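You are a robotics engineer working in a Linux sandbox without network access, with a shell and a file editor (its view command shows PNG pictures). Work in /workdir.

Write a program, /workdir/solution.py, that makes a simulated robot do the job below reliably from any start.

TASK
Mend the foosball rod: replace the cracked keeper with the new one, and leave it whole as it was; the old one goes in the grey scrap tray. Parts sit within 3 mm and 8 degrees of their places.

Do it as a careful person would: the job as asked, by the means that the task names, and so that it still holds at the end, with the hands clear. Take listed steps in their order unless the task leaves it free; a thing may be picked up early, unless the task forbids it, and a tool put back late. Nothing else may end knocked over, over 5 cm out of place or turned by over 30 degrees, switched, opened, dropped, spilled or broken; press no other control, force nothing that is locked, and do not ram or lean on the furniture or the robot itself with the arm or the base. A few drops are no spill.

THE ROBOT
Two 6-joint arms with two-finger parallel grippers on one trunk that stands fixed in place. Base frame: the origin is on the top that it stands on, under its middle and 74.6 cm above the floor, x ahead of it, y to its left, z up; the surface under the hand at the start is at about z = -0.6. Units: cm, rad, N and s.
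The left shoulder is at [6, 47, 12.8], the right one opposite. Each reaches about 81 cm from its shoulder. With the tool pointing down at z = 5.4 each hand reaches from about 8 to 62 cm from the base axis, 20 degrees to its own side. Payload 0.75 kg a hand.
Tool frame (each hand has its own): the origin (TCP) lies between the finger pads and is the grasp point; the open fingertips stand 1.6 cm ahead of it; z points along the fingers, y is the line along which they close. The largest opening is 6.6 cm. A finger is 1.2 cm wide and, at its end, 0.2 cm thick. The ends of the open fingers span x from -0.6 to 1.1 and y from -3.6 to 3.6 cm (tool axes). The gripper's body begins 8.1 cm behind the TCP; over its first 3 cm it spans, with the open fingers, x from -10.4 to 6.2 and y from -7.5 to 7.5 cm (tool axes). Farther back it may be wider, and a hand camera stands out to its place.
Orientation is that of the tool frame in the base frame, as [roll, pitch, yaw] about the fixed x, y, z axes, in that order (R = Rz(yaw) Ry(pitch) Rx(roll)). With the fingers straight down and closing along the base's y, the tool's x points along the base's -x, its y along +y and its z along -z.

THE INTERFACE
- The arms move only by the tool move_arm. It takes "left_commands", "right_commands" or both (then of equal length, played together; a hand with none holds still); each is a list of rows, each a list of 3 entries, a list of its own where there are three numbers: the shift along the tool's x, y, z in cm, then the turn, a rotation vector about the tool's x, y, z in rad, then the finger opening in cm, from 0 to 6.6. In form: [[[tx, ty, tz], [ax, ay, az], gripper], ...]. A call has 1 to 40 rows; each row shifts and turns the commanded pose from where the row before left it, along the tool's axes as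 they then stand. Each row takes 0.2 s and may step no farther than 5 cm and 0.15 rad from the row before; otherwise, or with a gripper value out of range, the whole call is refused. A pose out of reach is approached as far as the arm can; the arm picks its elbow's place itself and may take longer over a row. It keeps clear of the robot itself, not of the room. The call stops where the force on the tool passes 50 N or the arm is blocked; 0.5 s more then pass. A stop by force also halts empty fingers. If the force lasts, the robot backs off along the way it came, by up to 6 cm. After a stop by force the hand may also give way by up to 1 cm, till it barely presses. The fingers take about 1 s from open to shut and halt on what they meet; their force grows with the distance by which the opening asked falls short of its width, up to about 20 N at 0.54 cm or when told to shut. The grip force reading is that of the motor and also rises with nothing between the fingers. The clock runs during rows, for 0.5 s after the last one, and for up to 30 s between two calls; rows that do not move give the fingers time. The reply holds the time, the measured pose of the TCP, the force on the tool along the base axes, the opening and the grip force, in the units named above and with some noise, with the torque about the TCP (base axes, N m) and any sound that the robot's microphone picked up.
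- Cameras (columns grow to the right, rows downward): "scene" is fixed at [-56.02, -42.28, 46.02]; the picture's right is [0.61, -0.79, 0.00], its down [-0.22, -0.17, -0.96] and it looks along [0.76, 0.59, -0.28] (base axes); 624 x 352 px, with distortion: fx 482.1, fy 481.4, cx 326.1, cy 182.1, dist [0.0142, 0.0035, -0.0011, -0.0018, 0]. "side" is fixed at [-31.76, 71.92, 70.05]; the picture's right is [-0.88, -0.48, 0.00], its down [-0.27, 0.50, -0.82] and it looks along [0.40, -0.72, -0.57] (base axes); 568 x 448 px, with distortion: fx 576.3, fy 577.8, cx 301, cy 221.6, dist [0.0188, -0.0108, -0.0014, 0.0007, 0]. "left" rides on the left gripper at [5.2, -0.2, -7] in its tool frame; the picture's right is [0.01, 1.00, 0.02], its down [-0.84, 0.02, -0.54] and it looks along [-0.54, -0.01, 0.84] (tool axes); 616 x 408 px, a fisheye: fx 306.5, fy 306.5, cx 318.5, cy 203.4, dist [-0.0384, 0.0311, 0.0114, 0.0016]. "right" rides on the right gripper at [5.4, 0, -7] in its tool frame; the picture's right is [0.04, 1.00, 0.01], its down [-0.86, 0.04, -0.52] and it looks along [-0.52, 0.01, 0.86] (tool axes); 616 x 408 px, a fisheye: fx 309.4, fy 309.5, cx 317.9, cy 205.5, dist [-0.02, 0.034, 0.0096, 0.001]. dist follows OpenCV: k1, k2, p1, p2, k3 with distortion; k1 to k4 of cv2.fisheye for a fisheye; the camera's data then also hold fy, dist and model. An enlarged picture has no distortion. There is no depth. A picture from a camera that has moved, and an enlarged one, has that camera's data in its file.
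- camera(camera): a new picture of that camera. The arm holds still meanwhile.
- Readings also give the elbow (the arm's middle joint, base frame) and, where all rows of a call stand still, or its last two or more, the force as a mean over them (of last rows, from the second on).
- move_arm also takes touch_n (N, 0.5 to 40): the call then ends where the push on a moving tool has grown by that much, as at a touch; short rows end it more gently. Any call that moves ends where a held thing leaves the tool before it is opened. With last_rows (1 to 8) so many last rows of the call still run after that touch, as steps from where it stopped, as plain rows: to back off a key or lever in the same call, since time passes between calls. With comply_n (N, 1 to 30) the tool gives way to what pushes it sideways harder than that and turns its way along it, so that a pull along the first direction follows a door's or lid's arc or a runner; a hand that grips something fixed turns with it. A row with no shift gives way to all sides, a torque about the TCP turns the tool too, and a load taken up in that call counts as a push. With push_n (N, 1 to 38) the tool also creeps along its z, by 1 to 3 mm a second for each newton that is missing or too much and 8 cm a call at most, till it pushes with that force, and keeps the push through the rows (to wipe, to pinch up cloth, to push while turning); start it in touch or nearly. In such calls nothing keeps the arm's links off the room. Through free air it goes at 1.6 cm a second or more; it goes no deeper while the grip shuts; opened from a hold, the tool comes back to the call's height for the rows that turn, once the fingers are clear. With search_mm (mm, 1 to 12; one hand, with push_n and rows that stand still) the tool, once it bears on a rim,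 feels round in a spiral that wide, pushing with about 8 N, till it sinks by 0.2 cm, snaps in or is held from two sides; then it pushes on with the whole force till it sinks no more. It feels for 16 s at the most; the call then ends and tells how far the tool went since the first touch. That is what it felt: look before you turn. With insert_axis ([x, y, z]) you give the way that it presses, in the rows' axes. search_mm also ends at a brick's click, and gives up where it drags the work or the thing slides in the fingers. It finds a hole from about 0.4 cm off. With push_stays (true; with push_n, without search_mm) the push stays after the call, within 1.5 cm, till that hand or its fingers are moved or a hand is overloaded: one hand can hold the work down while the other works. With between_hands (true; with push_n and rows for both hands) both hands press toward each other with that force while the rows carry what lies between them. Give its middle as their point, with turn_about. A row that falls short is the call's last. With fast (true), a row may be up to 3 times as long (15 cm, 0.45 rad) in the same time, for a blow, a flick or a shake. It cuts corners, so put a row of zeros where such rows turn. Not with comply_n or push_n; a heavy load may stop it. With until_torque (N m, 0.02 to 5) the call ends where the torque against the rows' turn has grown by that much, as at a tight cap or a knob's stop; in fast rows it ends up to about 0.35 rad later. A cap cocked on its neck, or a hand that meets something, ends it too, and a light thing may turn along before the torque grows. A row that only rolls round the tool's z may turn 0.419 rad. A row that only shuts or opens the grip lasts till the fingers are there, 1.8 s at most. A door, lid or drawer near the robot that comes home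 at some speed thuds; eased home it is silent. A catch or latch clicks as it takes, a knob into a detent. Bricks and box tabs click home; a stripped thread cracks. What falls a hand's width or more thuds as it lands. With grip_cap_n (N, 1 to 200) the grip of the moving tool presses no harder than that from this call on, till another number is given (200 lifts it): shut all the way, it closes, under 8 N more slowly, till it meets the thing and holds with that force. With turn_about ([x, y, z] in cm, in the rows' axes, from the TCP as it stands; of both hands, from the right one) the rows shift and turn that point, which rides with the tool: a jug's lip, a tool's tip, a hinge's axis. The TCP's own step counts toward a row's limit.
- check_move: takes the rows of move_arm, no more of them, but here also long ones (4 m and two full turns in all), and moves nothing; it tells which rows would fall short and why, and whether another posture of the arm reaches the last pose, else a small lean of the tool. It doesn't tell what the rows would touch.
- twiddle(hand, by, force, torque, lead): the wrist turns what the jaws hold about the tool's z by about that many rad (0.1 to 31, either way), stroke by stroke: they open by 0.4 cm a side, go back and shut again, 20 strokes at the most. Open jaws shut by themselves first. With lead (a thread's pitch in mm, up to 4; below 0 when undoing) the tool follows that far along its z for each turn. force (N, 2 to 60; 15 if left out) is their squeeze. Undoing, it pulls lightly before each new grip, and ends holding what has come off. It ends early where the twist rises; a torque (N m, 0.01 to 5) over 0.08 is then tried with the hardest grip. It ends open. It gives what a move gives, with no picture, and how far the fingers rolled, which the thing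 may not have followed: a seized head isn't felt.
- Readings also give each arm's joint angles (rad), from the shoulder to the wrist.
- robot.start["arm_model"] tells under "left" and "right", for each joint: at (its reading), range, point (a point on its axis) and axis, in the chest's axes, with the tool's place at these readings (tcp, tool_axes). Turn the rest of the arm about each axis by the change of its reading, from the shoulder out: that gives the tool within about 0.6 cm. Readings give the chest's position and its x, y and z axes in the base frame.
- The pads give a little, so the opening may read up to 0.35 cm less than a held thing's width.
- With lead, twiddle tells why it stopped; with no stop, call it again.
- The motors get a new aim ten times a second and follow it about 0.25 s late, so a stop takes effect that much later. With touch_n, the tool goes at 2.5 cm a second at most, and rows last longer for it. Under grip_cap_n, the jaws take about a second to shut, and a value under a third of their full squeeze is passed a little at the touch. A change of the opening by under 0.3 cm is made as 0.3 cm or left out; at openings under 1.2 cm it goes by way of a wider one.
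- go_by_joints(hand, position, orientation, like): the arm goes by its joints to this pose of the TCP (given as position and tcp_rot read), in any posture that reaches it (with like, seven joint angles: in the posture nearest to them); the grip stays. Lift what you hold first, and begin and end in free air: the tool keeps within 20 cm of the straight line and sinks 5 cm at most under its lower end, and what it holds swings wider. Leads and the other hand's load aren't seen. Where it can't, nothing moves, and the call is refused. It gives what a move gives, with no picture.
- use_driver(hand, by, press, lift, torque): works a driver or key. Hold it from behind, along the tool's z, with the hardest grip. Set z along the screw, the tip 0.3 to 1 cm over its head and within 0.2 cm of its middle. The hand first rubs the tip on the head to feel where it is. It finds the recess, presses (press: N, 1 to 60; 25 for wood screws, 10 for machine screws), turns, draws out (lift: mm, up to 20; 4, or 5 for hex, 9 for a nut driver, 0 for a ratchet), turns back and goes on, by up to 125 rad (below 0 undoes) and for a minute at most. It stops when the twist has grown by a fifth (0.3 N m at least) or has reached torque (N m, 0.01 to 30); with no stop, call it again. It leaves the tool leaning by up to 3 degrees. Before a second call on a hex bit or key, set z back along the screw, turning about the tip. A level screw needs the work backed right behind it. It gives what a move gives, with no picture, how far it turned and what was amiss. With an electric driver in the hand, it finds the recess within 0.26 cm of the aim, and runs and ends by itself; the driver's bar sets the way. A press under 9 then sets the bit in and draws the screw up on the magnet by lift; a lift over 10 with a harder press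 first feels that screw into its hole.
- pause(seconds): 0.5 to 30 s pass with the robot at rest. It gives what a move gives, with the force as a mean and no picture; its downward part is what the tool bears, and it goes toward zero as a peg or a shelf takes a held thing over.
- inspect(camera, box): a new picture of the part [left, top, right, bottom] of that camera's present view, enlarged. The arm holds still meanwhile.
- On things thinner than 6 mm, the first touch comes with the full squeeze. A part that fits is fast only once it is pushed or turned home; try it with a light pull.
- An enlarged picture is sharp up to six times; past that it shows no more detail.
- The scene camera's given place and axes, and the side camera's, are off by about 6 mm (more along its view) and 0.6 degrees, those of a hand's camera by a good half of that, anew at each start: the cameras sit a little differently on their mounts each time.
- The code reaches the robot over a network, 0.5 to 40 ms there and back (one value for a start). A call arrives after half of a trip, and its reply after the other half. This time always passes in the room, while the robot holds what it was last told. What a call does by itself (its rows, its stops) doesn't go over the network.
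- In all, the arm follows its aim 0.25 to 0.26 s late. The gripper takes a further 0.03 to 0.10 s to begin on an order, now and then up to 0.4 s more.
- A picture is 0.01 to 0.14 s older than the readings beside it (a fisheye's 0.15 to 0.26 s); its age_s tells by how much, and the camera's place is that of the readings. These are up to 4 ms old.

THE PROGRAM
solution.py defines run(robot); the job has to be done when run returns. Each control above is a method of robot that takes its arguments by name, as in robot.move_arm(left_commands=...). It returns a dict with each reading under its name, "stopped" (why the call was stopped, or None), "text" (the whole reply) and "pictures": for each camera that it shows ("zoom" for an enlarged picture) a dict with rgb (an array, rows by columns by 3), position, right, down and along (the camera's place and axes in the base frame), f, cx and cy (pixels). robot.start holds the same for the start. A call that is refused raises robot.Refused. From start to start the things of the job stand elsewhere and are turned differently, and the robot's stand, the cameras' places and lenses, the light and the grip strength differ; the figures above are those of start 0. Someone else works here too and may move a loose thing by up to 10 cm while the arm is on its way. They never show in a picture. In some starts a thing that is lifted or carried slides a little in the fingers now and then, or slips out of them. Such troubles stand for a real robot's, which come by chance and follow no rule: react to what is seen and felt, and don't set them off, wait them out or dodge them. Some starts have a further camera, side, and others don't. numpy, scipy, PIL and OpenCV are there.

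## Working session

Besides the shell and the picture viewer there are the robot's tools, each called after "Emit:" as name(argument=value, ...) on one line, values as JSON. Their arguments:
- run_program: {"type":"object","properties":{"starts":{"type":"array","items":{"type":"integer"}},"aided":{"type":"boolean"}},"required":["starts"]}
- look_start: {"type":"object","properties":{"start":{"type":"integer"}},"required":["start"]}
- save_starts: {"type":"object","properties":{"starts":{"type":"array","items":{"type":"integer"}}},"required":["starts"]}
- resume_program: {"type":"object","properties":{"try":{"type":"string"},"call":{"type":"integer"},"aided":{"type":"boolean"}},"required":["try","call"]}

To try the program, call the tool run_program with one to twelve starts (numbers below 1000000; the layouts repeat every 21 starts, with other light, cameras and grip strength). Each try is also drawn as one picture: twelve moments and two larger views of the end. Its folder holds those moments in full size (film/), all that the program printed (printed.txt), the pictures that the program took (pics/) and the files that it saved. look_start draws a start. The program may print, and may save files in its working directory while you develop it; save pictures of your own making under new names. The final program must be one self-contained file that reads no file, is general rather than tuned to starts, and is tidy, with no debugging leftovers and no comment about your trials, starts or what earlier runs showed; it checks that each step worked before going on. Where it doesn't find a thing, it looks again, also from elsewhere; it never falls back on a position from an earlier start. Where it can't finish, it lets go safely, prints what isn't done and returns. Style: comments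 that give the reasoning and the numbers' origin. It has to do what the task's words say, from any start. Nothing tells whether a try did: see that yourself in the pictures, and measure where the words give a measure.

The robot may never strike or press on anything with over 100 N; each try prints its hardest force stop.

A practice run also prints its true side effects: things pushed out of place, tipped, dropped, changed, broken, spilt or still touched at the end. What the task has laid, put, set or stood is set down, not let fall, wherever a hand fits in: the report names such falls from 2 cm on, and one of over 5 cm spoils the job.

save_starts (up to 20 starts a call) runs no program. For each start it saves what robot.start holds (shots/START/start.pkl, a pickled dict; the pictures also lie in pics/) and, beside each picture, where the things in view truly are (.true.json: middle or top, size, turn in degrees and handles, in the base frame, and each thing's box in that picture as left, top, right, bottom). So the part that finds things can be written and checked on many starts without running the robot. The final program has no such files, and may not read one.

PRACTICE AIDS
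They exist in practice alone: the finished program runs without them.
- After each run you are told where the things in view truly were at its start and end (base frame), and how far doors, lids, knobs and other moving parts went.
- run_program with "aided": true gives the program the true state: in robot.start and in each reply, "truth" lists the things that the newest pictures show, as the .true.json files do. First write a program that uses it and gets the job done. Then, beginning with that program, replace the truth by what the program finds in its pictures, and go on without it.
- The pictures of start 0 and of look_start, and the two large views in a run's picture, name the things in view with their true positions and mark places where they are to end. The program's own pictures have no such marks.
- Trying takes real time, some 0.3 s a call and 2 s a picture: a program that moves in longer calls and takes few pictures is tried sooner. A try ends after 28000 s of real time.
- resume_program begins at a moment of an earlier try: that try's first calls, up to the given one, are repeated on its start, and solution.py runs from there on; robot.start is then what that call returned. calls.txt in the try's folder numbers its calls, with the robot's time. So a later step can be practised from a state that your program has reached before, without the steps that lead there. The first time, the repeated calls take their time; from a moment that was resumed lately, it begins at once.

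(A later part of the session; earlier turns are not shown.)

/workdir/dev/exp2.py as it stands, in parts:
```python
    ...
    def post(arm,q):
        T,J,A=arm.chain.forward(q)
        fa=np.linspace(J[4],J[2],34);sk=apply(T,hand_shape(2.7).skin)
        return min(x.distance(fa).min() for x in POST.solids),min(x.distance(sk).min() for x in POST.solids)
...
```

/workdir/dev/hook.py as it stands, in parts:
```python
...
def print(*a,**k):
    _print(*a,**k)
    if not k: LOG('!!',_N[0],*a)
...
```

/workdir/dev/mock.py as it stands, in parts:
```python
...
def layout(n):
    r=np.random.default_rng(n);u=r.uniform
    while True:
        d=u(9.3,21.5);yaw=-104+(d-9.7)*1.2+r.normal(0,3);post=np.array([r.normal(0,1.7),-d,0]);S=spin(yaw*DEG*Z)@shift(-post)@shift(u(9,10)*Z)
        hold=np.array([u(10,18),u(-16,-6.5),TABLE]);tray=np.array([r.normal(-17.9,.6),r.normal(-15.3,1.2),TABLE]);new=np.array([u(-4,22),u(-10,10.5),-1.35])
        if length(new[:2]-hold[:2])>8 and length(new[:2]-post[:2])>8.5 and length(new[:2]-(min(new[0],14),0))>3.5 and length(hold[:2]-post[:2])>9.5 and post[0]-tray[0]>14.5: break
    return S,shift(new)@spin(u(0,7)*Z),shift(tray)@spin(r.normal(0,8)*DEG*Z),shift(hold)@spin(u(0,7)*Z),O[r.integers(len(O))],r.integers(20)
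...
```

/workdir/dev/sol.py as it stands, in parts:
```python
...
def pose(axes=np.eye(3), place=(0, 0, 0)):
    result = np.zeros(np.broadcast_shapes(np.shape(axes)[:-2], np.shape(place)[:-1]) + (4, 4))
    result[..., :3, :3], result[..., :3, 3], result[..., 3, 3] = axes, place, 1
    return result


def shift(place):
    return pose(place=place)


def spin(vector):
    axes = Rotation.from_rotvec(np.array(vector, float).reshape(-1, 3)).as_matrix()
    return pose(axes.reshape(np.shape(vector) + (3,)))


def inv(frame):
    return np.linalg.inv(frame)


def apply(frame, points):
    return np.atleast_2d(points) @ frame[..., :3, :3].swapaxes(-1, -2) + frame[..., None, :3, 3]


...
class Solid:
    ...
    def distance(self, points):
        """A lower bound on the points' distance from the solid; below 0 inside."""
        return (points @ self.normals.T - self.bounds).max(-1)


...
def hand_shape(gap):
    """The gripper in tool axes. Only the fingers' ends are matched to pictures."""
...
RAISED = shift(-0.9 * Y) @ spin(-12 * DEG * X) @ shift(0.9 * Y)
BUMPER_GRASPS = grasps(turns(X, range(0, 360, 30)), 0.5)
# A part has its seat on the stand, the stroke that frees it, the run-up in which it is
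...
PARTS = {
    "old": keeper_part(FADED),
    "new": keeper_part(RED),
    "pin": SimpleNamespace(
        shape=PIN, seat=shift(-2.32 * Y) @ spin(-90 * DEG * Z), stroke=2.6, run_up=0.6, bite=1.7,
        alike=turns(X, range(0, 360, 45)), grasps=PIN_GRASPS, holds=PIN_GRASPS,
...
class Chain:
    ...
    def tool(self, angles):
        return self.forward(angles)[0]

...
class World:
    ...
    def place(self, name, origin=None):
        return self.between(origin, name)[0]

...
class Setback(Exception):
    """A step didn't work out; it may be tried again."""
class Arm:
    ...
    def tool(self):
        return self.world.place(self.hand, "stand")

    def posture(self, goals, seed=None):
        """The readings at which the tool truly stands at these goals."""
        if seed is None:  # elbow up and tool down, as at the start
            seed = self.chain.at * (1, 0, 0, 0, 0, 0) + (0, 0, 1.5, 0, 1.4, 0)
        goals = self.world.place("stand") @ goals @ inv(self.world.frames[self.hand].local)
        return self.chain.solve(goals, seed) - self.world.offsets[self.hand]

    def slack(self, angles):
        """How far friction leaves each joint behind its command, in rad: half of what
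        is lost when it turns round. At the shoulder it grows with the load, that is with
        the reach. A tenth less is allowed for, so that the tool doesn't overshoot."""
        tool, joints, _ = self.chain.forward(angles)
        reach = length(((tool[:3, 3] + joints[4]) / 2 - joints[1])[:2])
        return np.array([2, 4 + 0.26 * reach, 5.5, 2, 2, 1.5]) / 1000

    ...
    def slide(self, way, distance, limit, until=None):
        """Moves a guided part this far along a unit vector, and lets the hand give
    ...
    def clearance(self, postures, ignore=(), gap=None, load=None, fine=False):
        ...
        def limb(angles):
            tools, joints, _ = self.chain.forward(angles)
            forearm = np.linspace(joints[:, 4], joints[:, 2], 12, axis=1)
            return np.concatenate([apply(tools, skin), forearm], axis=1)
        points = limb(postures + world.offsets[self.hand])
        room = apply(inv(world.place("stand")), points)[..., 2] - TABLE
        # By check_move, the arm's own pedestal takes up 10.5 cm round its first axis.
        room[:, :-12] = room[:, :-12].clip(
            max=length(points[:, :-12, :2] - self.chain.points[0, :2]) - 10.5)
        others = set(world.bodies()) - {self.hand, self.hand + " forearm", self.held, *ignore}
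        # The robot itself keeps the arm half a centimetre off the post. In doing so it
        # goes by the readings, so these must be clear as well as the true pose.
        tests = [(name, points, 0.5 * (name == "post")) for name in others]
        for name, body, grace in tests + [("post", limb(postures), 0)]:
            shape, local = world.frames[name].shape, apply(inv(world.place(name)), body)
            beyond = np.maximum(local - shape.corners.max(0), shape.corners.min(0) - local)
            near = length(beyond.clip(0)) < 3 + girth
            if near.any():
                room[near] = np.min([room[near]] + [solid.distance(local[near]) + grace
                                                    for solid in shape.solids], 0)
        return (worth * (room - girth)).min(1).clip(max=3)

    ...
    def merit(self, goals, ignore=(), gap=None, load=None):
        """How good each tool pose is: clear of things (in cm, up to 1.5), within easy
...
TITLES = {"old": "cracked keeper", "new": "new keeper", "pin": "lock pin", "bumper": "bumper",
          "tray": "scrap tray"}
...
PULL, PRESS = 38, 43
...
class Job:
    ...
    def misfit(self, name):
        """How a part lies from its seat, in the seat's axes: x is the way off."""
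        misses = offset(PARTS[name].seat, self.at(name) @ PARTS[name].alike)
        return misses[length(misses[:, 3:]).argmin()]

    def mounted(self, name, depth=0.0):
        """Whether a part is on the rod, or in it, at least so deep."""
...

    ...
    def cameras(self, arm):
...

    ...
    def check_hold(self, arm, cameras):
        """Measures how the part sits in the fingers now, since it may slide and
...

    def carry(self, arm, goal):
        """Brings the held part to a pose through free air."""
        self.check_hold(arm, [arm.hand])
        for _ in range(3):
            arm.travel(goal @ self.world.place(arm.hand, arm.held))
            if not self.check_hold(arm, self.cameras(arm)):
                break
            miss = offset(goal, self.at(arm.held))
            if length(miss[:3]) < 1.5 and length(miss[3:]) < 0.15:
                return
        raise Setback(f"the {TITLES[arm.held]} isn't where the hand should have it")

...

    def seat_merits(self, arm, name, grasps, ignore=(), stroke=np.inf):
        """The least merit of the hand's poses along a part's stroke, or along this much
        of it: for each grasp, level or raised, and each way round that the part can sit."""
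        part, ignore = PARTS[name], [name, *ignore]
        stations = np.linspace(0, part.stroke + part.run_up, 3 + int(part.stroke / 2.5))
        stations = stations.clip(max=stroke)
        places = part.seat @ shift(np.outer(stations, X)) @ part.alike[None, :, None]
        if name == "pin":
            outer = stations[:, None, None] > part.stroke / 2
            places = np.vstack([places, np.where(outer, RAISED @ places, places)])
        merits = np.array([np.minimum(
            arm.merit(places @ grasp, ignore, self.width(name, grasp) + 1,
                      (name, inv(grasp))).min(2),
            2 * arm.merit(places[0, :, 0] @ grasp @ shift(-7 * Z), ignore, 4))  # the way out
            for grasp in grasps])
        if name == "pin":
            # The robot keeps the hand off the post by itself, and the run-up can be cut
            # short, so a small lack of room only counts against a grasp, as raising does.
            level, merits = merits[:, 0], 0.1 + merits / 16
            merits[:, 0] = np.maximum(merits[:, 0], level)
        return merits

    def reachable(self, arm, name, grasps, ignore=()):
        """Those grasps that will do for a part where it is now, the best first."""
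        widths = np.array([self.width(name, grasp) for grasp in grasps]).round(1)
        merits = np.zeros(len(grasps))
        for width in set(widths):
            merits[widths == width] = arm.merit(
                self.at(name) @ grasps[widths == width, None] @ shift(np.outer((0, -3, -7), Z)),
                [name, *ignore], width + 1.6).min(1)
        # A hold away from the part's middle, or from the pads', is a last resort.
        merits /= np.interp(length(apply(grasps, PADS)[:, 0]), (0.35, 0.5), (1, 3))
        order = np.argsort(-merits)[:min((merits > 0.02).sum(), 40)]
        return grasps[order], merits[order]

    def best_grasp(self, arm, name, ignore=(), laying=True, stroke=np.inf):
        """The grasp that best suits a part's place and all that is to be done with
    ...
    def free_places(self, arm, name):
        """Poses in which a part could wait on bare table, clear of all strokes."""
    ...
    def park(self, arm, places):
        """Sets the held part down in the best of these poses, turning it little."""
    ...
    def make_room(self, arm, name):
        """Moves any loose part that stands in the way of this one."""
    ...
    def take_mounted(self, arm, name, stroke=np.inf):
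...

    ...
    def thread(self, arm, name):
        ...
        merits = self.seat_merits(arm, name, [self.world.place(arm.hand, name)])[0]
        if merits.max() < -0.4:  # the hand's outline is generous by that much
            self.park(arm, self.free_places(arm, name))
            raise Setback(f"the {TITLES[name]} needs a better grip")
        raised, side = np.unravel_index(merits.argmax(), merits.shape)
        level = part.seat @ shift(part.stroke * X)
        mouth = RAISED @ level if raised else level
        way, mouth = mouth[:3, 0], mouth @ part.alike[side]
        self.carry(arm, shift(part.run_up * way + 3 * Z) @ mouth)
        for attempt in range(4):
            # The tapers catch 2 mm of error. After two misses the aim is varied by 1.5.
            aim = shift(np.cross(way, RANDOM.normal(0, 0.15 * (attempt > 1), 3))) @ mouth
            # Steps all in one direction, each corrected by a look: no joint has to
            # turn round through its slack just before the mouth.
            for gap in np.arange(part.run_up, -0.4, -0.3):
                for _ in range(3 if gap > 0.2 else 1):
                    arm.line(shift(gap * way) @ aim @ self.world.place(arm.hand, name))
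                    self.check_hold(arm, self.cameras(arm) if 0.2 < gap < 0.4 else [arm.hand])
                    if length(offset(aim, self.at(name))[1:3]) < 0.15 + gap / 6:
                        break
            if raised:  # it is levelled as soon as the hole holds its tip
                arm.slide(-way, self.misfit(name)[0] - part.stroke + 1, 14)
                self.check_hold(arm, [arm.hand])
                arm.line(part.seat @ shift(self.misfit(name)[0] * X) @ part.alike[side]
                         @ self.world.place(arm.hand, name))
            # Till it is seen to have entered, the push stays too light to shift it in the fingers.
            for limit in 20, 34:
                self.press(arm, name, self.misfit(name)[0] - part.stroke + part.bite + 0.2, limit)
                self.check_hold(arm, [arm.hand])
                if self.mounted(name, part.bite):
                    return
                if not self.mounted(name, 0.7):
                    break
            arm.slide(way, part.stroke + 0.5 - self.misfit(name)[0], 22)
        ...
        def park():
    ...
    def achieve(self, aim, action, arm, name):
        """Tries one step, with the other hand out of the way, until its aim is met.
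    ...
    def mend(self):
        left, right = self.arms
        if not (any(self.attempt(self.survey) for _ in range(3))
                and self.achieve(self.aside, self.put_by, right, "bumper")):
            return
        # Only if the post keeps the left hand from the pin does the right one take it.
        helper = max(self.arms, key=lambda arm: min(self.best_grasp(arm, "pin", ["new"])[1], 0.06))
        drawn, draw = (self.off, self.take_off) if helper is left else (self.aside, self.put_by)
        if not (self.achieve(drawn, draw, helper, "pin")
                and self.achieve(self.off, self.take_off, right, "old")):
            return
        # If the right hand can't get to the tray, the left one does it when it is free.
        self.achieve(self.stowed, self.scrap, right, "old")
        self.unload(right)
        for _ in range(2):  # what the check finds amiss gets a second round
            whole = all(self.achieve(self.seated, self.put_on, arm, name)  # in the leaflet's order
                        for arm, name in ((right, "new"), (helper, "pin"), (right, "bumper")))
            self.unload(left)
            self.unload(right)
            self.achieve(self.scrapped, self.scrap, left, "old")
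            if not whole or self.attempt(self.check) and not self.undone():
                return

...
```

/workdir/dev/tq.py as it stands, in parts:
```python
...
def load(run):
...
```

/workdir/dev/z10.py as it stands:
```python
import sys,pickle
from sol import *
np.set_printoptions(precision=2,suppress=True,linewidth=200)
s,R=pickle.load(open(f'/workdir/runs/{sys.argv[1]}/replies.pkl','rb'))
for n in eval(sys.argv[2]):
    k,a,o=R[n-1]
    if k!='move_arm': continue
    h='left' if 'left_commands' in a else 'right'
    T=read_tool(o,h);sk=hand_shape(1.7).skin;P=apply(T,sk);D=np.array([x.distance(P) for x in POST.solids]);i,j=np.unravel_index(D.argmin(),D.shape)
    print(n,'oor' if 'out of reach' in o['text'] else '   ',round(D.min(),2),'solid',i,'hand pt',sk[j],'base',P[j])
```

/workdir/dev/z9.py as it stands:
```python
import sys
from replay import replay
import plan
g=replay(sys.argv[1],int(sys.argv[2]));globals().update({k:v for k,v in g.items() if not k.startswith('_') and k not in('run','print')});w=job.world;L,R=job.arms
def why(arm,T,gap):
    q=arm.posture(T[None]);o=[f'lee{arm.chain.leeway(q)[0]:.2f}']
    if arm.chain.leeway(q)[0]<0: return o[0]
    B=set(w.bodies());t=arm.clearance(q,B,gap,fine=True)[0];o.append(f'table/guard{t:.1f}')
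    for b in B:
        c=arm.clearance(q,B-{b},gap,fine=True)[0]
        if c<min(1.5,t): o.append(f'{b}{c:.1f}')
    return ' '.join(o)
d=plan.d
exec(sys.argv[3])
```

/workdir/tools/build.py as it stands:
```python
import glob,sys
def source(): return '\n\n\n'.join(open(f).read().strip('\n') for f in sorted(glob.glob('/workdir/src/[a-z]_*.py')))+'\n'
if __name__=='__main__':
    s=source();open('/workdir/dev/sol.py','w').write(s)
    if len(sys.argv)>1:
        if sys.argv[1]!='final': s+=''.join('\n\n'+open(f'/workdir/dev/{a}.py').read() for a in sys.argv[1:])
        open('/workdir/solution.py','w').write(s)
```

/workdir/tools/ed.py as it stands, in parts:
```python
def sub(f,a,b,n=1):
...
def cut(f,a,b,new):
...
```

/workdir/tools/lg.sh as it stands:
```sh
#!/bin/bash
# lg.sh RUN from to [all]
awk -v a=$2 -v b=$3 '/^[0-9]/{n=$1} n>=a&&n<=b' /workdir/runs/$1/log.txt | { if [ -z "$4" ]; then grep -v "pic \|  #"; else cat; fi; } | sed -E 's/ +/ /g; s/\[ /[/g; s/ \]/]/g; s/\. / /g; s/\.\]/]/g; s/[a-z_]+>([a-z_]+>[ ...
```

```bash
cd /workdir && python3 tools/build.py && diff <(sed '/^# ---- development hooks/,$d' runs/028_start300/solution.py) dev/sol.py; cat dev/replay.py; cat tools/ed.py
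```

```text
299a300,302
> # The pin's head points at the post. Where that leaves the hand too little room, the
> # head is raised over the outer half of the stroke, by as much as the tapered tip allows.
> RAISED = shift(-0.9 * Y) @ spin(-12 * DEG * X) @ shift(0.9 * Y)
1409,1413c1412,1420
<         """For each grasp and each way round that the part can sit, the least merit
<         of the hand's poses along the part's stroke, or along this much of it."""
<         part = PARTS[name]
<         stations = np.linspace(0, part.stroke + part.run_up, 2 + int(part.stroke / 2.5))
<         places = part.seat @ shift(np.outer(stations.clip(max=stroke), X)) @ part.alike[:, None]
---
>         """The least merit of the hand's poses along a part's stroke, or along this much
>         of it: for each grasp, level or raised, and each way round that the part can sit."""
>         part, ignore = PARTS[name], [name, *ignore]
>         stations = np.linspace(0, part.stroke + part.run_up, 3 + int(part.stroke / 2.5))
>         stations = stations.clip(max=stroke)
>         places = part.seat @ shift(np.outer(stations, X)) @ part.alike[None, :, None]
>         if name == "pin":
>             outer = stations[:, None, None] > part.stroke / 2
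>             places = np.vstack([places, np.where(outer, RAISED @ places, places)])
1415,1417c1422,1424
<             arm.merit(places @ grasp, [name, *ignore], self.width(name, grasp) + 1,
<                       (name, inv(grasp))).min(1),
<             2 * arm.merit(places[:, 0] @ grasp @ shift(-7 * Z), [name, *ignore], 4))  # the way out
---
>             arm.merit(places @ grasp, ignore, self.width(name, grasp) + 1,
>                       (name, inv(grasp))).min(2),
>             2 * arm.merit(places[0, :, 0] @ grasp @ shift(-7 * Z), ignore, 4))  # the way out
1419,1421c1426,1431
<         # The post may leave the pin no room for its run-up. The robot keeps the hand off
<         # the post by itself, so a small lack only counts against such a grasp.
<         return np.maximum(merits, 0.1 + merits / 8) if name == "pin" else merits
---
>         if name == "pin":
>             # The robot keeps the hand off the post by itself, and the run-up can be cut
>             # short, so a small lack of room only counts against a grasp, as raising does.
>             level, merits = merits[:, 0], 0.1 + merits / 16
>             merits[:, 0] = np.maximum(merits[:, 0], level)
>         return merits
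1445c1455
<             merits.append(self.seat_merits(arm, name, grasps, ignore, stroke).max(1))
---
>             merits.append(self.seat_merits(arm, name, grasps, ignore, stroke).max((1, 2)))
1497,1499c1507,1513
<         places = shift(0.4 * Z) @ combined(places, PARTS[name].alike)
<         merits = arm.merit(places @ grasp, (), arm.gap + 1.5, (name, inv(grasp)))
<         if merits.max() < 0:
---
>         rests = combined(places, PARTS[name].alike)
>         for height in 0.4, 1.2:  # the fingers may reach past a small part and touch down first
>             places = shift(height * Z) @ rests
>             merits = arm.merit(places @ grasp, (), arm.gap + 1.5, (name, inv(grasp)))
>             if merits.max() > 0:
>                 break
>         else:
1506c1520
<         self.set_down(arm, tool[2, 3] - 0.4)
---
>         self.set_down(arm, tool[2, 3] - height)
1542c1556
<         part = PARTS[name]
---
>         part, way = PARTS[name], PARTS[name].seat[:3, 0]
1545,1546c1559,1566
<         if name == "pin":  # without it the keeper is free to slide and swing
<             self.eyes.landmarks = ["stand"]
---
>         if name == "pin":
>             self.eyes.landmarks = ["stand"]  # without it the keeper is free to slide and swing
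>             if self.seat_merits(arm, name, [inv(part.seat) @ arm.tool])[0, :, 0].argmax():
>                 arm.slide(way, part.stroke / 2 - self.misfit(name)[0], PULL)
>                 self.check_hold(arm, [arm.hand])
>                 if not self.mounted(name, part.bite):
>                     arm.line(RAISED @ arm.tool)
>                     way = RAISED[:3, :3] @ way
1548c1568
<             arm.slide(part.seat[:3, 0], part.stroke + 0.5 - self.misfit(name)[0], limit)
---
>             arm.slide(way, part.stroke + 0.5 - self.misfit(name)[0], limit)
1579c1599
<         part, way = PARTS[name], PARTS[name].seat[:3, 0]
---
>         part = PARTS[name]
1581c1601
<         if merits.max() < -0.5:  # the hand's outline is generous by that much
---
>         if merits.max() < -0.4:  # the hand's outline is generous by that much
1584c1604,1607
<         mouth = shift(part.stroke * way) @ part.seat @ part.alike[merits.argmax()]
---
>         raised, side = np.unravel_index(merits.argmax(), merits.shape)
>         level = part.seat @ shift(part.stroke * X)
>         mouth = RAISED @ level if raised else level
>         way, mouth = mouth[:3, 0], mouth @ part.alike[side]
1596a1620,1624
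>             if raised:  # it is levelled as soon as the hole holds its tip
>                 arm.slide(-way, self.misfit(name)[0] - part.stroke + 1, 14)
>                 self.check_hold(arm, [arm.hand])
>                 arm.line(part.seat @ shift(self.misfit(name)[0] * X) @ part.alike[side]
>                          @ self.world.place(arm.hand, name))
1776,1777c1804,1809
<                 and self.achieve(self.aside, self.put_by, right, "bumper")
<                 and self.achieve(self.off, self.take_off, left, "pin")
---
>                 and self.achieve(self.aside, self.put_by, right, "bumper")):
>             return
>         # Only if the post keeps the left hand from the pin does the right one take it.
>         helper = max(self.arms, key=lambda arm: min(self.best_grasp(arm, "pin", ["new"])[1], 0.06))
>         drawn, draw = (self.off, self.take_off) if helper is left else (self.aside, self.put_by)
>         if not (self.achieve(drawn, draw, helper, "pin")
1785c1817
<                         for arm, name in ((right, "new"), (left, "pin"), (right, "bumper")))
---
>                         for arm, name in ((right, "new"), (helper, "pin"), (right, "bumper")))
1805,1806d1836
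< 
< 
"""replay(run, upto) -> namespace of the program, job, with the state just after call `upto`"""
import pickle,glob,os,cv2,sys,numpy as np
class Stop(BaseException): pass
def replay(run,upto,own=True):
    D=f'/workdir/runs/{run}';start,R=pickle.load(open(D+'/replies.pkl','rb'))
    files=iter(sorted([f for f in glob.glob(D+'/pics/*.png') if '/000_' not in f],key=lambda f:int(os.path.basename(f).split('_')[0])))
    class Rb:
        Refused=type('Refused',(Exception,),{});n=0
        def __getattr__(s,k):
            def call(**a):
                if s.n>=min(upto,len(R)): raise Stop
                kk,aa,o=R[s.n];s.n+=1
                if kk!=k: print('diverged at',s.n);raise Stop
                o={**o,'pictures':{c:{**p,'rgb':cv2.imread(next(files))[:,:,::-1].copy()} for c,p in o['pictures'].items()}}
                return o
            return call
    r=Rb();r.start=start;os.makedirs('/tmp/rp',exist_ok=True);os.chdir('/tmp/rp');g={'__name__':'sol'}
    exec(compile(open(D+'/solution.py' if own else '/workdir/solution.py').read(),'solution.py','exec'),g)
    init=g['Job'].__init__
    def i(s,robot): init(s,robot);g['job']=s
    g['Job'].__init__=i;vi=g['View'].__init__
    def v(s,*a): vi(s,*a);g['last_view']=s
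    g['View'].__init__=v
    try: g['run'](r)
    except Stop: pass
    except g['Setback'] as e: print('setback',e)
    os.chdir('/workdir');g.pop('__name__');return g
def sub(f,a,b,n=1):
    f='/workdir/'+f;s=open(f).read();assert s.count(a)>=1,(f,a);assert n==0 or s.count(a)==n,(f,a,s.count(a));open(f,'w').write(s.replace(a,b))
def cut(f,a,b,new):
    f='/workdir/'+f;s=open(f).read();i=s.index(a);j=s.index(b,i) if b else len(s);open(f,'w').write(s[:i]+new+s[j:])
```

```bash
cd /workdir && export OMP_NUM_THREADS=1 && cat > /tmp/q.py <<'EOF'
part=PARTS['pin'];G,M=job.reachable(L,'pin',part.grasps)
sk=hand_shape(1.7).skin
out=[]
for gr,m in zip(G,M):
    T=part.seat@shift(np.outer([0,1.3,2.6,3.2],X))@gr
    T=np.vstack([T,shift(-0.9 * Y) @ spin(-12 * DEG * X) @ shift(0.9 * Y)@T[2:]])
    q=L.posture(T);P=apply(L.chain.tool(np.nan_to_num(q)),sk);D=np.min([x.distance(P).min(-1) for x in POST.solids],0)
    out.append((min(D[:3].min(),3*m),D,m,T[0,:3,2],T[0,:3,0],apply(gr,PADS)[0]))
for o in sorted(out,key=lambda o:-o[0])[:6]: print(o[1].round(1),'m',round(o[2],2),'z',o[3].round(2),'x',o[4].round(2),o[5].round(1))
print('post',job.at('post')[:3,3],'off',w.offsets['left'])
EOF
cd dev; for r in 029_start54:98 029_start12:98 028_start306:95 023_start222:98; do echo $r; python3 z9.py ${r%:*} ${r#*:} "$(cat /tmp/q.py)" 2>&1 | tail -7; done
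```

```text
029_start54:98
[1.9 1.6 0.8 0.4 0.8 0.3] m 0.45 z [ 0.87  0.34 -0.36] x [-0.32  0.94  0.13] [ 0.3 -0.   0. ]
[ 0.4  0.4  0.3 -0.   0.5  0.5] m 0.15 z [ 0.36  0.34 -0.87] x [ 0.13 -0.94 -0.32] [ 0.2 -0.2  0.4]
[ 1.7  1.1  0.5 -0.   0.9  0.9] m 0.11 z [ 0.38  0.17 -0.91] x [ 0.07 -0.98 -0.16] [ 0.1 -0.2  0.4]
[2.3 1.8 1.2 0.8 1.2 0.7] m 0.09 z [ 0.87  0.34 -0.36] x [-0.32  0.94  0.13] [ 0.2 -0.4  0.2]
[ 0.4  0.5  0.2 -0.2  0.6  0.6] m 0.35 z [ 0.38  0.17 -0.91] x [-0.07  0.98  0.16] [ 0.3 -0.   0. ]
[ 1.3  1.   0.2 -0.   0.4  0. ] m 0.35 z [ 0.8   0.5  -0.33] x [-0.46  0.87  0.19] [ 0.3 -0.   0. ]
post [ 0.12 -9.6  -9.24] off [ 0.02  0.01 -0.   -0.07  0.01  0.02]
029_start12:98
[1.9 1.6 0.8 0.4 0.8 0.3] m 0.45 z [ 0.87  0.34 -0.36] x [-0.32  0.94  0.13] [ 0.3 -0.   0. ]
[ 1.7  1.1  0.5 -0.1  1.   1. ] m 0.11 z [ 0.38  0.17 -0.91] x [ 0.07 -0.98 -0.16] [ 0.1 -0.2  0.4]
[ 0.4  0.4  0.3 -0.1  0.5  0.5] m 0.15 z [ 0.36  0.34 -0.87] x [ 0.13 -0.94 -0.32] [ 0.2 -0.2  0.4]
[2.3 1.7 1.2 0.8 1.2 0.7] m 0.09 z [ 0.87  0.34 -0.36] x [-0.32  0.94  0.13] [ 0.2 -0.4  0.2]
[ 1.2  1.   0.2 -0.   0.4 -0. ] m 0.35 z [ 0.8   0.5  -0.33] x [-0.46  0.87  0.19] [ 0.3 -0.   0. ]
[ 0.4  0.5  0.2 -0.1  0.6  0.6] m 0.35 z [ 0.38  0.17 -0.91] x [-0.07  0.98  0.16] [ 0.3 -0.   0. ]
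post [ 0.15 -9.56 -9.2 ] off [ 0.02  0.01 -0.   -0.07  0.01  0.01]
028_start306:95
[1.8 1.6 0.7 0.2 0.7 0.4] m 0.46 z [ 0.87  0.34 -0.36] x [-0.32  0.94  0.13] [ 0.3 -0.   0. ]
[ 1.7  1.1  0.4 -0.2  0.9  0.8] m 0.13 z [ 0.38  0.17 -0.91] x [ 0.07 -0.98 -0.16] [ 0.1 -0.2  0.4]
[2.2 1.9 1.  0.6 1.  0.5] m 0.1 z [ 0.87  0.34 -0.36] x [-0.32  0.94  0.13] [ 0.2 -0.4  0.2]
[ 0.4  0.5  0.3 -0.1  0.5  0.5] m 0.13 z [ 0.36  0.34 -0.87] x [ 0.13 -0.94 -0.32] [ 0.2 -0.2  0.4]
[1.6 1.2 0.4 0.1 0.6 0.3] m 0.08 z [ 0.8   0.5  -0.33] x [-0.46  0.87  0.19] [ 0.2 -0.4  0.1]
[0.6 0.7 0.6 0.3 0.8 0.8] m 0.07 z [ 0.38  0.17 -0.91] x [-0.07  0.98  0.16] [ 0.1 -0.2  0.4]
post [ 0.21 -9.65 -9.2 ] off [ 0.01  0.01 -0.   -0.06  0.    0.01]
023_start222:98
[1.9 1.6 0.8 0.4 0.8 0.3] m 0.48 z [ 0.87  0.34 -0.36] x [-0.32  0.94  0.13] [ 0.3 -0.   0. ]
[ 1.7  1.1  0.4 -0.1  0.9  0.8] m 0.11 z [ 0.38  0.17 -0.91] x [ 0.07 -0.98 -0.16] [ 0.1 -0.2  0.4]
[2.3 1.7 1.2 0.7 1.1 0.7] m 0.08 z [ 0.87  0.34 -0.36] x [-0.32  0.94  0.13] [ 0.2 -0.4  0.2]
[ 0.4  0.5  0.2 -0.1  0.5  0.5] m 0.14 z [ 0.36  0.34 -0.87] x [ 0.13 -0.94 -0.32] [ 0.2 -0.2  0.4]
[ 1.2  1.   0.2 -0.   0.4 -0. ] m 0.33 z [ 0.8   0.5  -0.33] x [-0.46  0.87  0.19] [ 0.3 -0.   0. ]
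[0.6 0.7 0.5 0.2 0.8 0.8] m 0.07 z [ 0.38  0.17 -0.91] x [-0.07  0.98  0.16] [ 0.1 -0.2  0.4]
post [ 0.15 -9.49 -9.28] off [ 0.02  0.01 -0.01 -0.07  0.01  0.01]
```

```bash
cd /workdir && export OMP_NUM_THREADS=1 && mkdir -p old/v29 && cp src/*.py old/v29/ && cp dev/sol.py old/v29/sol.py && python3 - <<'EOF'
import sys;sys.path.insert(0,'tools')
from ed import *
g='src/g_job.py'
cut('src/b_things.py',"# The pin's head points at the post.","BUMPER_GRASPS =","")
cut(g,'    def seat_merits(','    def reachable(','''    def seat_merits(self, arm, name, grasps, ignore=(), stroke=np.inf):
        """For each grasp and each way round that the part can sit, the least merit
        of the hand's poses along the part's stroke, or along this much of it."""
        part, ignore, merits = PARTS[name], [name, *ignore], []
        # The pin's head points at the post, which may leave no room to spare. The robot
        # keeps the hand off it by itself, and the run-up can be cut short.
        spare = name != "pin"
        stations = np.linspace(0, part.stroke + spare * part.run_up, 2 + int(part.stroke / 2.5))
        places = part.seat @ shift(np.outer(stations.clip(max=stroke), X)) @ part.alike[:, None]
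        for grasp in grasps:
            width, tools = self.width(name, grasp), places @ grasp
            merits.append(np.min([
                arm.merit(tools, ignore, width + spare, (name, inv(grasp))).min(1),
                arm.merit(tools[:, 0], ignore, width + 1),  # letting go
                2 * arm.merit(tools[:, 0] @ shift(-7 * Z), ignore, 4)], 0))  # the way out
        merits = np.array(merits)
        return merits if spare else np.maximum(merits, 0.1 + merits / 8)

''')
cut(g,'''        part, way = PARTS[name], PARTS[name].seat[:3, 0]
        self.make_room(arm, name)''','''            self.check_hold(arm, self.cameras(arm))
            if not self.mounted(name, -0.2)''','''        part = PARTS[name]
        self.make_room(arm, name)
        self.take_mounted(arm, name)
        if name == "pin":  # without it the keeper is free to slide and swing
            self.eyes.landmarks = ["stand"]
        for limit in PULL, 15:  # a second, light pull makes up for what the fingers slid
            arm.slide(part.seat[:3, 0], part.stroke + 0.5 - self.misfit(name)[0], limit)
''')
cut(g,'''        part = PARTS[name]
        merits = self.seat_merits(arm, name, [self.world''','''        self.carry(arm, shift(part.run_up''','''        part, way = PARTS[name], PARTS[name].seat[:3, 0]
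        merits = self.seat_merits(arm, name, [self.world.place(arm.hand, name)])[0]
        if merits.max() < -0.5:  # the hand's outline is generous by that much
            self.park(arm, self.free_places(arm, name))
            raise Setback(f"the {TITLES[name]} needs a better grip")
        mouth = shift(part.stroke * way) @ part.seat @ part.alike[merits.argmax()]
''')
cut(g,'            if raised:  # it is','            # Till it is seen','')
cut(g,'''                and self.achieve(self.aside, self.put_by, right, "bumper")):''','''                and self.achieve(self.off, self.take_off, right, "old")):''','''                and self.achieve(self.aside, self.put_by, right, "bumper")
                and self.achieve(self.off, self.take_off, left, "pin")
''')
sub(g,'(helper, "pin")','(left, "pin")')
EOF
python3 tools/build.py; diff <(sed '/^# ---- development hooks/,$d' runs/028_start300/solution.py) dev/sol.py | grep -c '^[<>]'
cat > /tmp/q.py <<'EOF'
import sol
for k in ('seat_merits',): setattr(Job,k,getattr(sol.Job,k))
gr,m=job.best_grasp(L,'pin');T=PARTS['pin'].seat@gr;print(round(m,2),T[:3,2].round(2),T[:3,0].round(2),job.seat_merits(L,'pin',[gr]).round(2))
EOF
cd dev; for r in 029_start54:98 029_start12:98 028_start306:95 023_start222:98 029_start8:95 029_start17:95 029_start26:95; do python3 z9.py ${r%:*} ${r#*:} "$(cat /tmp/q.py)" 2>&1 | tail -1; done
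python3 - <<'EOF'
import mock,numpy as np
L=[n for n in range(0,500) if np.linalg.inv(mock.layout(n)[0])[1,3]>-10.6];print(len(L),L)
open('/tmp/near0','w').write(str(L[::2]));open('/tmp/near1','w').write(str(L[1::2]))
EOF
```

```text
39
numpy.exceptions.AxisError: axis 2 is out of bounds for array of dimension 2
numpy.exceptions.AxisError: axis 2 is out of bounds for array of dimension 2
0.32 [ 0.38  0.17 -0.91] [-0.07  0.98  0.16] [[ 0.36 -2.15 -2.15 -2.15 -2.15 -2.15 -2.15 -2.15]]
0.22 [ 0.38  0.17 -0.91] [-0.07  0.98  0.16] [[ 0.22 -2.15 -2.15 -2.15 -2.15 -2.15 -2.15 -2.15]]
numpy.exceptions.AxisError: axis 2 is out of bounds for array of dimension 2
numpy.exceptions.AxisError: axis 2 is out of bounds for array of dimension 2
numpy.exceptions.AxisError: axis 2 is out of bounds for array of dimension 2
30 [3, 34, 48, 113, 149, 151, 171, 173, 184, 214, 222, 230, 239, 242, 281, 297, 330, 364, 389, 425, 429, 431, 434, 443, 452, 460, 475, 477, 488, 499]
```

```bash
cd /workdir && W=130 tools/lg.sh 029_start12 292 332 | grep -v "slide 5"; W=130 tools/lg.sh 029_start17 140 150;  W=130 tools/lg.sh 029_start26 316 327 all
```

```text
293 t350 l thread>press>slide 9 p [-0.39 -4.65 0.74] F [-8 -7 -4] g 1.67 22.4
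297 t357 l thread>press>slide 9 p [-0.38 -3.71 0.73] F [-1 -6 -6] g 1.67 22.2 left hand out of reach, approached as far as the arm
298 t359 l thread>press>slide>relax 7 p [-0.42 -3.72 0.69] F [-1 -0 -1] g 1.67 22.0
 => check_hold pin [0.65 -0.06 -0 -0.32 -0.08 -0.43] hand [0.49 0.01 0.89] x [-0.97 0 -0.25]
301 t363 l press>slide 9 p [-0.38 -3.62 0.56] F [-11 -9 9] g 1.67 22.2
302 t364 l press>slide 9 p [-0.37 -3.55 0.56] F [-1 -11 7] g 1.67 22.0 left hand out of reach, approached as far as the arm can: r
303 t366 l press>slide>relax 7 p [-0.36 -3.55 0.57] F [-3 -0 -0] g 1.67 22.0
 => check_hold pin [0.51 -0.03 -0.09 -0.56 1.05 -0.68] hand [0.48 0 0.89] x [-0.97 0 -0.24]
305 t368 l let_go>grip 5 p [-0.38 -3.61 0.57] F [0 -0 1] g 3.47 0.0
306 t372 l put_on>let_go 14 p [-2.88 -5.33 6.56] F [1 1 -5] g 3.47 0.1
 => let_go pin [0.5 -0.04 -0.03 -0.7 1.03 -1.12]
!! 309 Setback: the lock pin isn't home.
310 t374 l recover>relax 7 p [-2.86 -5.34 6.65] F [4 1 -2] g 3.47 0.0
311 t380 l retire>travel 27 p [-36.53 3.81 14.61] F [4 6 3] g 3.47 0.0
312 t385 l press_with_tips>travel 23 p [-21.36 8.18 11.68] F [-0 1 4] g 3.47 0.0
313 t390 l press_with_tips>travel 23 p [-3.13 -5.95 3.64] F [-0 -0 4] g 3.47 0.0
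315 t392 l press_with_tips>grip 5 p [-3.13 -5.97 3.6] F [-0 -1 3] g 0.0 17.0
316 t395 l press_with_tips>settle 9 p [-0.9 -4.88 0.74] F [-8 -1 2] g 0.0 17.1
317 t396 l press_with_tips>settle 6 p [-0.76 -4.66 0.83] F [-8 -0 1] g 0.0 17.4
320 t402 l press_with_tips>press>slide 9 p [-0.47 -4.36 0.91] F [-5 -8 1] g 0.0 17.7
321 t404 l press_with_tips>press>slide 9 p [-0.43 -4.28 0.9] F [-7 -13 2] g 0.0 17.5
322 t406 l press_with_tips>press>slide 9 p [-0.45 -4.03 0.91] F [-7 -15 -1] g 0.0 17.4
324 t410 l press_with_tips>press>slide>relax 7 p [-0.51 -3.84 0.87] F [-1 -2 0] g 0.0 16.8
325 t412 l put_on>press_with_tips 11 p [-3.42 -5.47 4.36] F [9 2 -2] g 0.0 17.4
326 t415 l press_with_tips>grip 5 p [-3.53 -5.56 4.25] F [7 1 -3] g 4.0 0.0
330 t420 l retire>travel 23 p [-22.18 8.01 12.03] F [2 0 -5] g 4.0 0.0
331 t425 l retire>travel 22 p [-36.42 3.95 14.95] F [3 6 4] g 4.0 0.1
140 t170 r take_mounted>take>travel 23 p [4.97 -0.09 5.8] F [1 1 4] g 4.58 0.2
 => stayed new [-2.58 9.19 -1.4 -0.22 -0.08 13.66]
146 t172 r take_mounted>take>settle 9 p [2.71 -0.11 2.93] F [6 -0 1] g 4.58 0.0
148 t173 r take_mounted>take>settle 9 p [2.34 -0.1 2.45] F [7 -0 0] g 4.58 0.1 right hand out of reach, approached as far as the a
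149 t175 r take_mounted>take>settle 7 p [3.44 0.01 3.11] F [-8 -1 -2] g 4.58 0.1
!! 149 Setback: the hand met something.
150 t177 r recover>relax 7 p [3.44 -0 3.12] F [-7 -1 -2] g 4.58 0.1
316 t395 r fetch>take>travel 18 p [24.47 2.58 -0.81] F [-0 1 4] g 4.76 0.1
317 pic right fetch>take>stayed
 #358 ri stand95 new34 c33 n 50 d [0 -0.06 -0] [-0 -0 0.1] s 0.07
 #359 ri stand89 c22 n 19 d [0.01 -0.05 -0.01] [0 -0 0.1] s 0.07
 #360 ri bumper7 c1 n 129 d [-0.2 0.97 -0.04] [0.1 0 -0.1] s 0.3
318 pic scene fetch>take>stayed
 #361 sc bumper13 c2 n 77 d [-0.98 0.46 -0.01] [-0 -0.1 -3.6] s 0.3
319 pic side fetch>take>stayed
 #362 si bumper27 c1 n 132 d [0.49 0.55 -0.02] [0.3 0 0.9] s 0.3
 => stayed bumper [12.18 2.84 -8.38 2.32 -0.2 -0.88]
320 t397 r fetch>take 6 p [24.47 2.58 -0.82] F [-0 1 4] g 4.76 0.1
321 pic right fetch>take>find>find
 #363 ri stand89 new31 c33 n 50 d [0 -0.06 -0] [-0 -0 0.1] s 0.07
 #364 ri stand84 c24 n 19 d [0.01 -0.05 -0.01] [0 -0 0.1] s 0.07
322 pic right fetch>take>find>find
 #365 ri bumper94 c86 n 77 d [-0.37 0.48 -0.03] [-0.1 -0.4 -21.7] s 1.0
 #366 ri bumper94 c85 n 77 d [-0.37 0.47 -0.03] [-0.1 -0.4 -21.7] s 1.0
 #367 ri bumper31 c63 n 85 d [-0.2 0.52 -0.07] [-0 -0.2 -9] s 1.0
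 #368 ri bumper42 c67 n 104 d [0.54 0.04 0.09] [0 0.3 27.3] s 1.0
 #369 ri bumper42 c67 n 104 d [0.53 -0.13 0.07] [0 0.4 7.3] s 1.0
 #370 ri bumper42 c69 n 102 d [0.46 -0.29 0.05] [0 0.3 -12.5] s 1.0
 #371 ri bumper33 c57 n 66 d [0.6 -0.35 0.02] [-0 0.1 3.1] s 1.0
 #372 ri bumper52 c64 n 78 d [0.61 0.19 0.13] [0 -0.1 24.2] s 1.0
 #373 ri bumper90 c79 n 73 d [0.69 -0.09 0.09] [-0 0.9 18.1] s 1.0
 #374 ri bumper91 c82 n 72 d [0.63 -0.33 0.08] [-0 0.9 -1.7] s 1.0
 #375 ri bumper89 c83 n 73 d [0.47 -0.52 0.08] [0 1 -21.6] s 1.0
 #376 ri bumper27 c45 n 82 d [0.2 -0.08 0.02] [0 0 -4.8] s 1.0
 #377 ri bumper29 c86 n 68 d [-0.56 -0.44 -0.04] [-0 0.2 12.6] s 1.0
 #378 ri bumper41 c67 n 102 d [-0.51 0.04 -0.06] [-0 -0.1 7.1] s 1.0
 #379 ri bumper40 c68 n 104 d [-0.45 0.21 -0.06] [-0 -0 -12.7] s 1.0
 #380 ri bumper29 c66 n 77 d [-0.54 0.33 -0.03] [-0 -0.1 3.6] s 1.0
 #381 ri bumper93 c83 n 77 d [-0.58 -0.08 -0.03] [-0.1 -0.4 38.1] s 1.0
 #382 ri bumper92 c83 n 78 d [-0.59 0.13 -0.03] [-0.1 -0.4 18.2] s 1.0
 #383 ri bumper94 c85 n 77 d [-0.51 0.32 -0.03] [-0.1 -0.4 -1.7] s 1.0
 #384 ri bumper82 c89 n 71 d [0.02 0.45 -0.22] [1 0.5 -1.7] s 1.0
 #385 ri bumper79 c88 n 72 d [0.18 0.47 0.26] [1.5 0.6 1.7] s 1.0
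323 pic right fetch>take>find>find
324 pic right fetch>take>find>find
325 pic right fetch>take>find>find
326 pic right fetch>take>find>find
 => find bumper [6.25 7.03 -8.44 -0.08 -0.39 -21.68]
!! 326 Setback: the bumper doesn't show where it was.
327 t400 r recover>relax 7 p [24.52 2.54 -0.89] F [-4 0 3] g 4.76 0.1
```

```bash
cd /workdir && export OMP_NUM_THREADS=1 && grep -E "^148 " runs/029_start17/log.txt | cut -c80-300; cd dev; python3 z10.py 029_start17 "[140,146,148,149]"; cd ..;  W=120 tools/lg.sh 029_start17 151 175; grep "out of reach" runs/023_start220/log.txt | cut -c1-260
```

```text
. -0.  0.] g 4.58 0.1 right hand out of reach, approached as far as the arm can: row 2 (row 2: joint 6 at its end (1 is at the shoulder); short by 0.8 cm and 0.017 rad)
140     7.8 solid 2 hand pt [ 0.34 -1.03  1.6 ] base [ 9.34 -4.59 14.24]
146     6.13 solid 1 hand pt [-0.44 -1.38  0.8 ] base [ 9.14 -3.32 11.63]
148 oor 5.87 solid 1 hand pt [-0.71 -1.74 -0.  ] base [ 8.78 -3.59 11.63]
149     6.41 solid 2 hand pt [-0.71 -1.74 -0.  ] base [ 8.66 -4.7  12.29]
151 t180 r recover 11 p [7.34 0.33 7.71] F [-8 0 -1] g 4.58 0.0
152 t185 r retire>travel 24 p [14.59 6.66 10.47] F [-2 -0 -5] g 4.58 0.1
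153 t190 r retire>travel 23 p [23.58 9.16 14.74] F [-3 0 -2] g 4.58 0.0
 => stayed new [-2.58 9.21 -1.4 -0.24 -0.08 13.97]
 => stayed bumper [12.32 -7.18 -8.33 0.22 -0.16 -0.24]
159 t195 r take_mounted>take>grip 5 p [23.53 9.14 14.75] F [-3 -0 -3] g 4.58 0.0
160 t200 r take_mounted>take>travel 20 p [-0.22 0.92 7.17] F [10 1 -2] g 4.58 0.1
 => stayed new [-2.59 9.21 -1.4 -0.23 -0.09 13.94]
165 t202 r take_mounted>take>settle 6 p [-0.29 0.45 7.29] F [-12 -0 2] g 4.58 0.1
167 t204 r take_mounted>take>settle 9 p [-0.27 0.28 4.32] F [-1 -0 4] g 4.58 0.0
169 t206 r take_mounted>take>settle 9 p [-0.08 0.04 0.74] F [-1 0 3] g 4.58 0.0
171 t208 r take_mounted>take>settle 6 p [-0.41 0.08 0.62] F [2 0 1] g 4.58 0.0
172 t210 r take_mounted>take>settle 6 p [-0.11 0.06 0.62] F [1 1 2] g 4.58 0.1
173 t212 r take_mounted>take>grip 5 p [-0.08 -0.05 0.59] F [-2 0 6] g 2.75 25.6
 => check_hold old [0.03 -0.06 0.02 -3.8 -0.15 -0.14] hand [0.07 -0.02 0.55] x [1 0 0.01]
175 t214 r take_off>slide 5 p [0.19 -0.06 0.6] F [-11 1 3] g 2.75 26.1
109 t120 r step>put_by>park>settle 8 p [26.23 -7.42 -5.91] F [ 2. -0.  5.] g 3.02 33.1 right hand out of reach, approached as far as the arm can: row 3 (row 3: the arm would meet the robot's body; short by 0.7 cm and 0.0 rad)
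```

```bash
cd /workdir && export OMP_NUM_THREADS=1 && python3 - <<'EOF'
import pickle,glob,numpy as np
s,R=pickle.load(open('runs/029_start17/replies.pkl','rb'))
print(s['arm_model']['right']['range'])
for n in (140,146,148,149): print(R[n-1][2]['right_joint angles'])
print(np.array([r[0]+r[1] for r in R[147][1]['right_commands']]).round(2))
lo=np.full(7,9.);hi=-lo
for f in glob.glob('runs/02[389]*/replies.pkl'):
    s,R=pickle.load(open(f,'rb'))
    q=np.array([o[h+'_joint angles'] for k,a,o in R if k=='move_arm' for h in('left','right')]);lo=np.minimum(lo,q.min(0));hi=np.maximum(hi,q.max(0))
print(lo,hi)
EOF
grep -h "at its end" runs/0[12]*/log.txt | grep -o "joint . at its end" | sort | uniq -c
```

```text
[[-3.05433, 3.05433], [-1.81514, 1.22173], [0.0, 0.0], [0.03491, 3.10669], [-3.05433, 3.05433], [-1.8326, 2.19911], [-3.05433, 3.05433]]
[1.501, -0.154, 0.0, 2.164, -0.152, 0.445, -2.918]
[1.464, -0.038, 0.0, 2.143, 0.017, 0.337, -3.056]
[1.463, -0.017, 0.0, 2.136, 0.021, 0.321, -3.06]
[1.461, -0.061, 0.0, 2.157, 0.023, 0.36, -3.061]
[[ 0.    0.06  0.68  0.    0.    0.  ]
 [ 0.    0.07  0.68  0.    0.    0.  ]
 [ 0.    0.07  0.68  0.    0.    0.  ]
 [ 0.    0.07  0.68  0.    0.    0.  ]
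 [ 0.    0.07  0.68  0.    0.    0.  ]
 [-0.    0.    0.   -0.    0.    0.  ]
 [ 0.    0.    0.    0.    0.    0.  ]
 [ 0.    0.    0.    0.    0.    0.  ]
 [ 0.    0.    0.    0.    0.    0.  ]]
[ 0.    -0.667  0.     0.314 -2.941  0.211 -3.063] [2.117 1.035 0.    2.784 0.958 2.152 2.878]
      1 joint 6 at its end
```

```bash
cd /workdir && export OMP_NUM_THREADS=1 && python3 - <<'EOF'
import sys;sys.path.insert(0,'tools')
from ed import *
sub('src/g_job.py','stroke).max((1, 2)))','stroke).max(1))')
sub('src/e_arm.py','''        # The robot itself keeps the arm half a centimetre off the post. In doing so it
        # goes by the readings, so these must be clear as well as the true pose.
''','''        # The robot itself keeps the arm half a centimetre off the post. In doing so it
        # goes by the command, which is not the true pose but the readings and 3 mm of slack.
''')
sub('src/e_arm.py','[("post", limb(postures), 0)]','[("post", limb(postures), -0.3)]')
EOF
python3 tools/build.py
cat > /tmp/q.py <<'EOF'
import sol
for k in ('seat_merits','best_grasp'): setattr(Job,k,getattr(sol.Job,k))
Arm.clearance=sol.Arm.clearance
gr,m=job.best_grasp(L,'pin');T=PARTS['pin'].seat@gr;print(round(m,2),T[:3,2].round(2),T[:3,0].round(2),job.seat_merits(L,'pin',[gr]).round(2))
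EOF
cd dev; for r in 029_start54:98 029_start12:98 028_start306:95 023_start222:98 029_start8:95 029_start17:95 029_start26:95; do python3 z9.py ${r%:*} ${r#*:} "$(cat /tmp/q.py)" 2>&1 | tail -1; done
(python3 mock.py "$(cat /tmp/near0)" > /tmp/m0 &  python3 mock.py "$(cat /tmp/near1)" > /tmp/m1; wait); cat /tmp/m0 /tmp/m1 | cut -c1-190
```

```text
0.24 [ 0.87  0.34 -0.36] [-0.32  0.94  0.13] [[ 0.24 -2.15 -2.15 -2.15 -2.15 -2.15 -2.15  0.05]]
0.21 [ 0.87  0.34 -0.36] [-0.32  0.94  0.13] [[ 0.21 -2.15 -2.15 -2.15 -2.15 -2.15 -2.15  0.05]]
0.28 [ 0.87  0.34 -0.36] [-0.32  0.94  0.13] [[ 0.28 -2.15 -2.15 -2.15 -2.15 -2.15 -2.15  0.03]]
0.17 [ 0.87  0.34 -0.36] [-0.32  0.94  0.13] [[ 0.17 -2.15 -2.15 -2.15 -2.15 -2.15 -2.15  0.03]]
0.43 [ 0.38  0.17 -0.91] [-0.07  0.98  0.16] [[ 0.43 -2.15 -2.15 -2.15 -2.15 -2.15 -2.15 -2.15]]
0.22 [ 0.87  0.34 -0.36] [-0.32  0.94  0.13] [[ 0.22 -2.15 -2.15 -2.15 -2.15 -2.15 -2.15  0.02]]
0.34 [ 0.38  0.17 -0.91] [-0.07  0.98  0.16] [[ 0.41 -2.15 -2.15 -2.15 -2.15 -2.15 -2.15 -2.15]]
3 ok post [ 1.2 -9.2] new [-3.2  4.5] 17s shift new; new keeper had to be moved first
48 ok post [ -1.6 -10.8] new [15.2 -3.7] 36s shift new; cracked keeper needs a better grip
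149 ok post [ 0.9 -9. ] new [4.4 9.6] 13s 
171 ok post [ 0.7 -9.8] new [19.2  2.3] 15s shift new
184 ok post [ 0.1 -8.9] new [2.1 4.5] 15s shift new
222 FAIL post [ -1.1 -10.5] new [12.3  8.7] 65s slide short pin 11; slide short pin 1; lock pin didn't come off; slide short pin 1; fingers missed lock pin; cracked keeper needs a better gri
239 ok post [  3.5 -10. ] new [20.4  2.6] 11s 
281 ok post [ 2.3 -9.8] new [7.8 9.9] 26s cracked keeper needs a better grip; no free way for arm
330 ok post [ 1.4 -9.7] new [8.9 8.3] 13s 
389 ok post [ 0.5 -8.6] new [10.   6.4] 15s slide short pin 19
429 ok post [-0.5 -9.3] new [2.3 9.3] 12s 
434 ok post [  0.9 -10.5] new [-2.5  9.3] 12s 
452 FAIL post [-1.6 -9.8] new [0.6 5. ] 16s lock pin can't be taken where it is x7
475 ok post [ 2.2 -9.5] new [15.7 -4.2] 13s shift new
488 ok post [-0.3 -8.9] new [16.7 -3.4] 17s shift new
34 ok post [ 4.2 -9.3] new [9.5 9.8] 12s 
113 ok post [  0.1 -10.1] new [-2.8  4.5] 15s shift new; new keeper had to be moved first
151 ok post [ 1.9 -8.9] new [-3.5 10.4] 12s 
173 ok post [  0.6 -10.2] new [19.1  9.4] 13s 
214 ok post [ 1.7 -9.7] new [7.8 4.2] 34s shift new; cracked keeper needs a better grip
230 ok post [-0.7 -9.6] new [4.6 8.5] 13s 
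242 ok post [  0.8 -10.9] new [14.3  7. ] 12s 
297 FAIL post [ -1.1 -10.6] new [19.7  6.7] 69s slide short pin 13; slide short pin 3; lock pin didn't come off; slide short pin 1; fingers missed lock pin; cracked keeper needs a better gri
364 ok post [ 1.2 -9.5] new [10.5  6.5] 13s 
425 ok post [ 1.3 -9.8] new [12.1  5.1] 35s cracked keeper needs a better grip; shift old
431 ok post [  1.1 -10.5] new [3.7 8.4] 23s cracked keeper needs a better grip
443 FAIL post [-1.9 -9.2] new [15. 10.] 13s lock pin can't be taken where it is x7
460 ok post [-0.4 -9.9] new [1.8 7.1] 18s no free way for arm
477 ok post [-0.8 -9.4] new [18.4 -4.4] 14s 
499 ok post [ -0.2 -10.1] new [ 7.1 -4.4] 17s shift new
```

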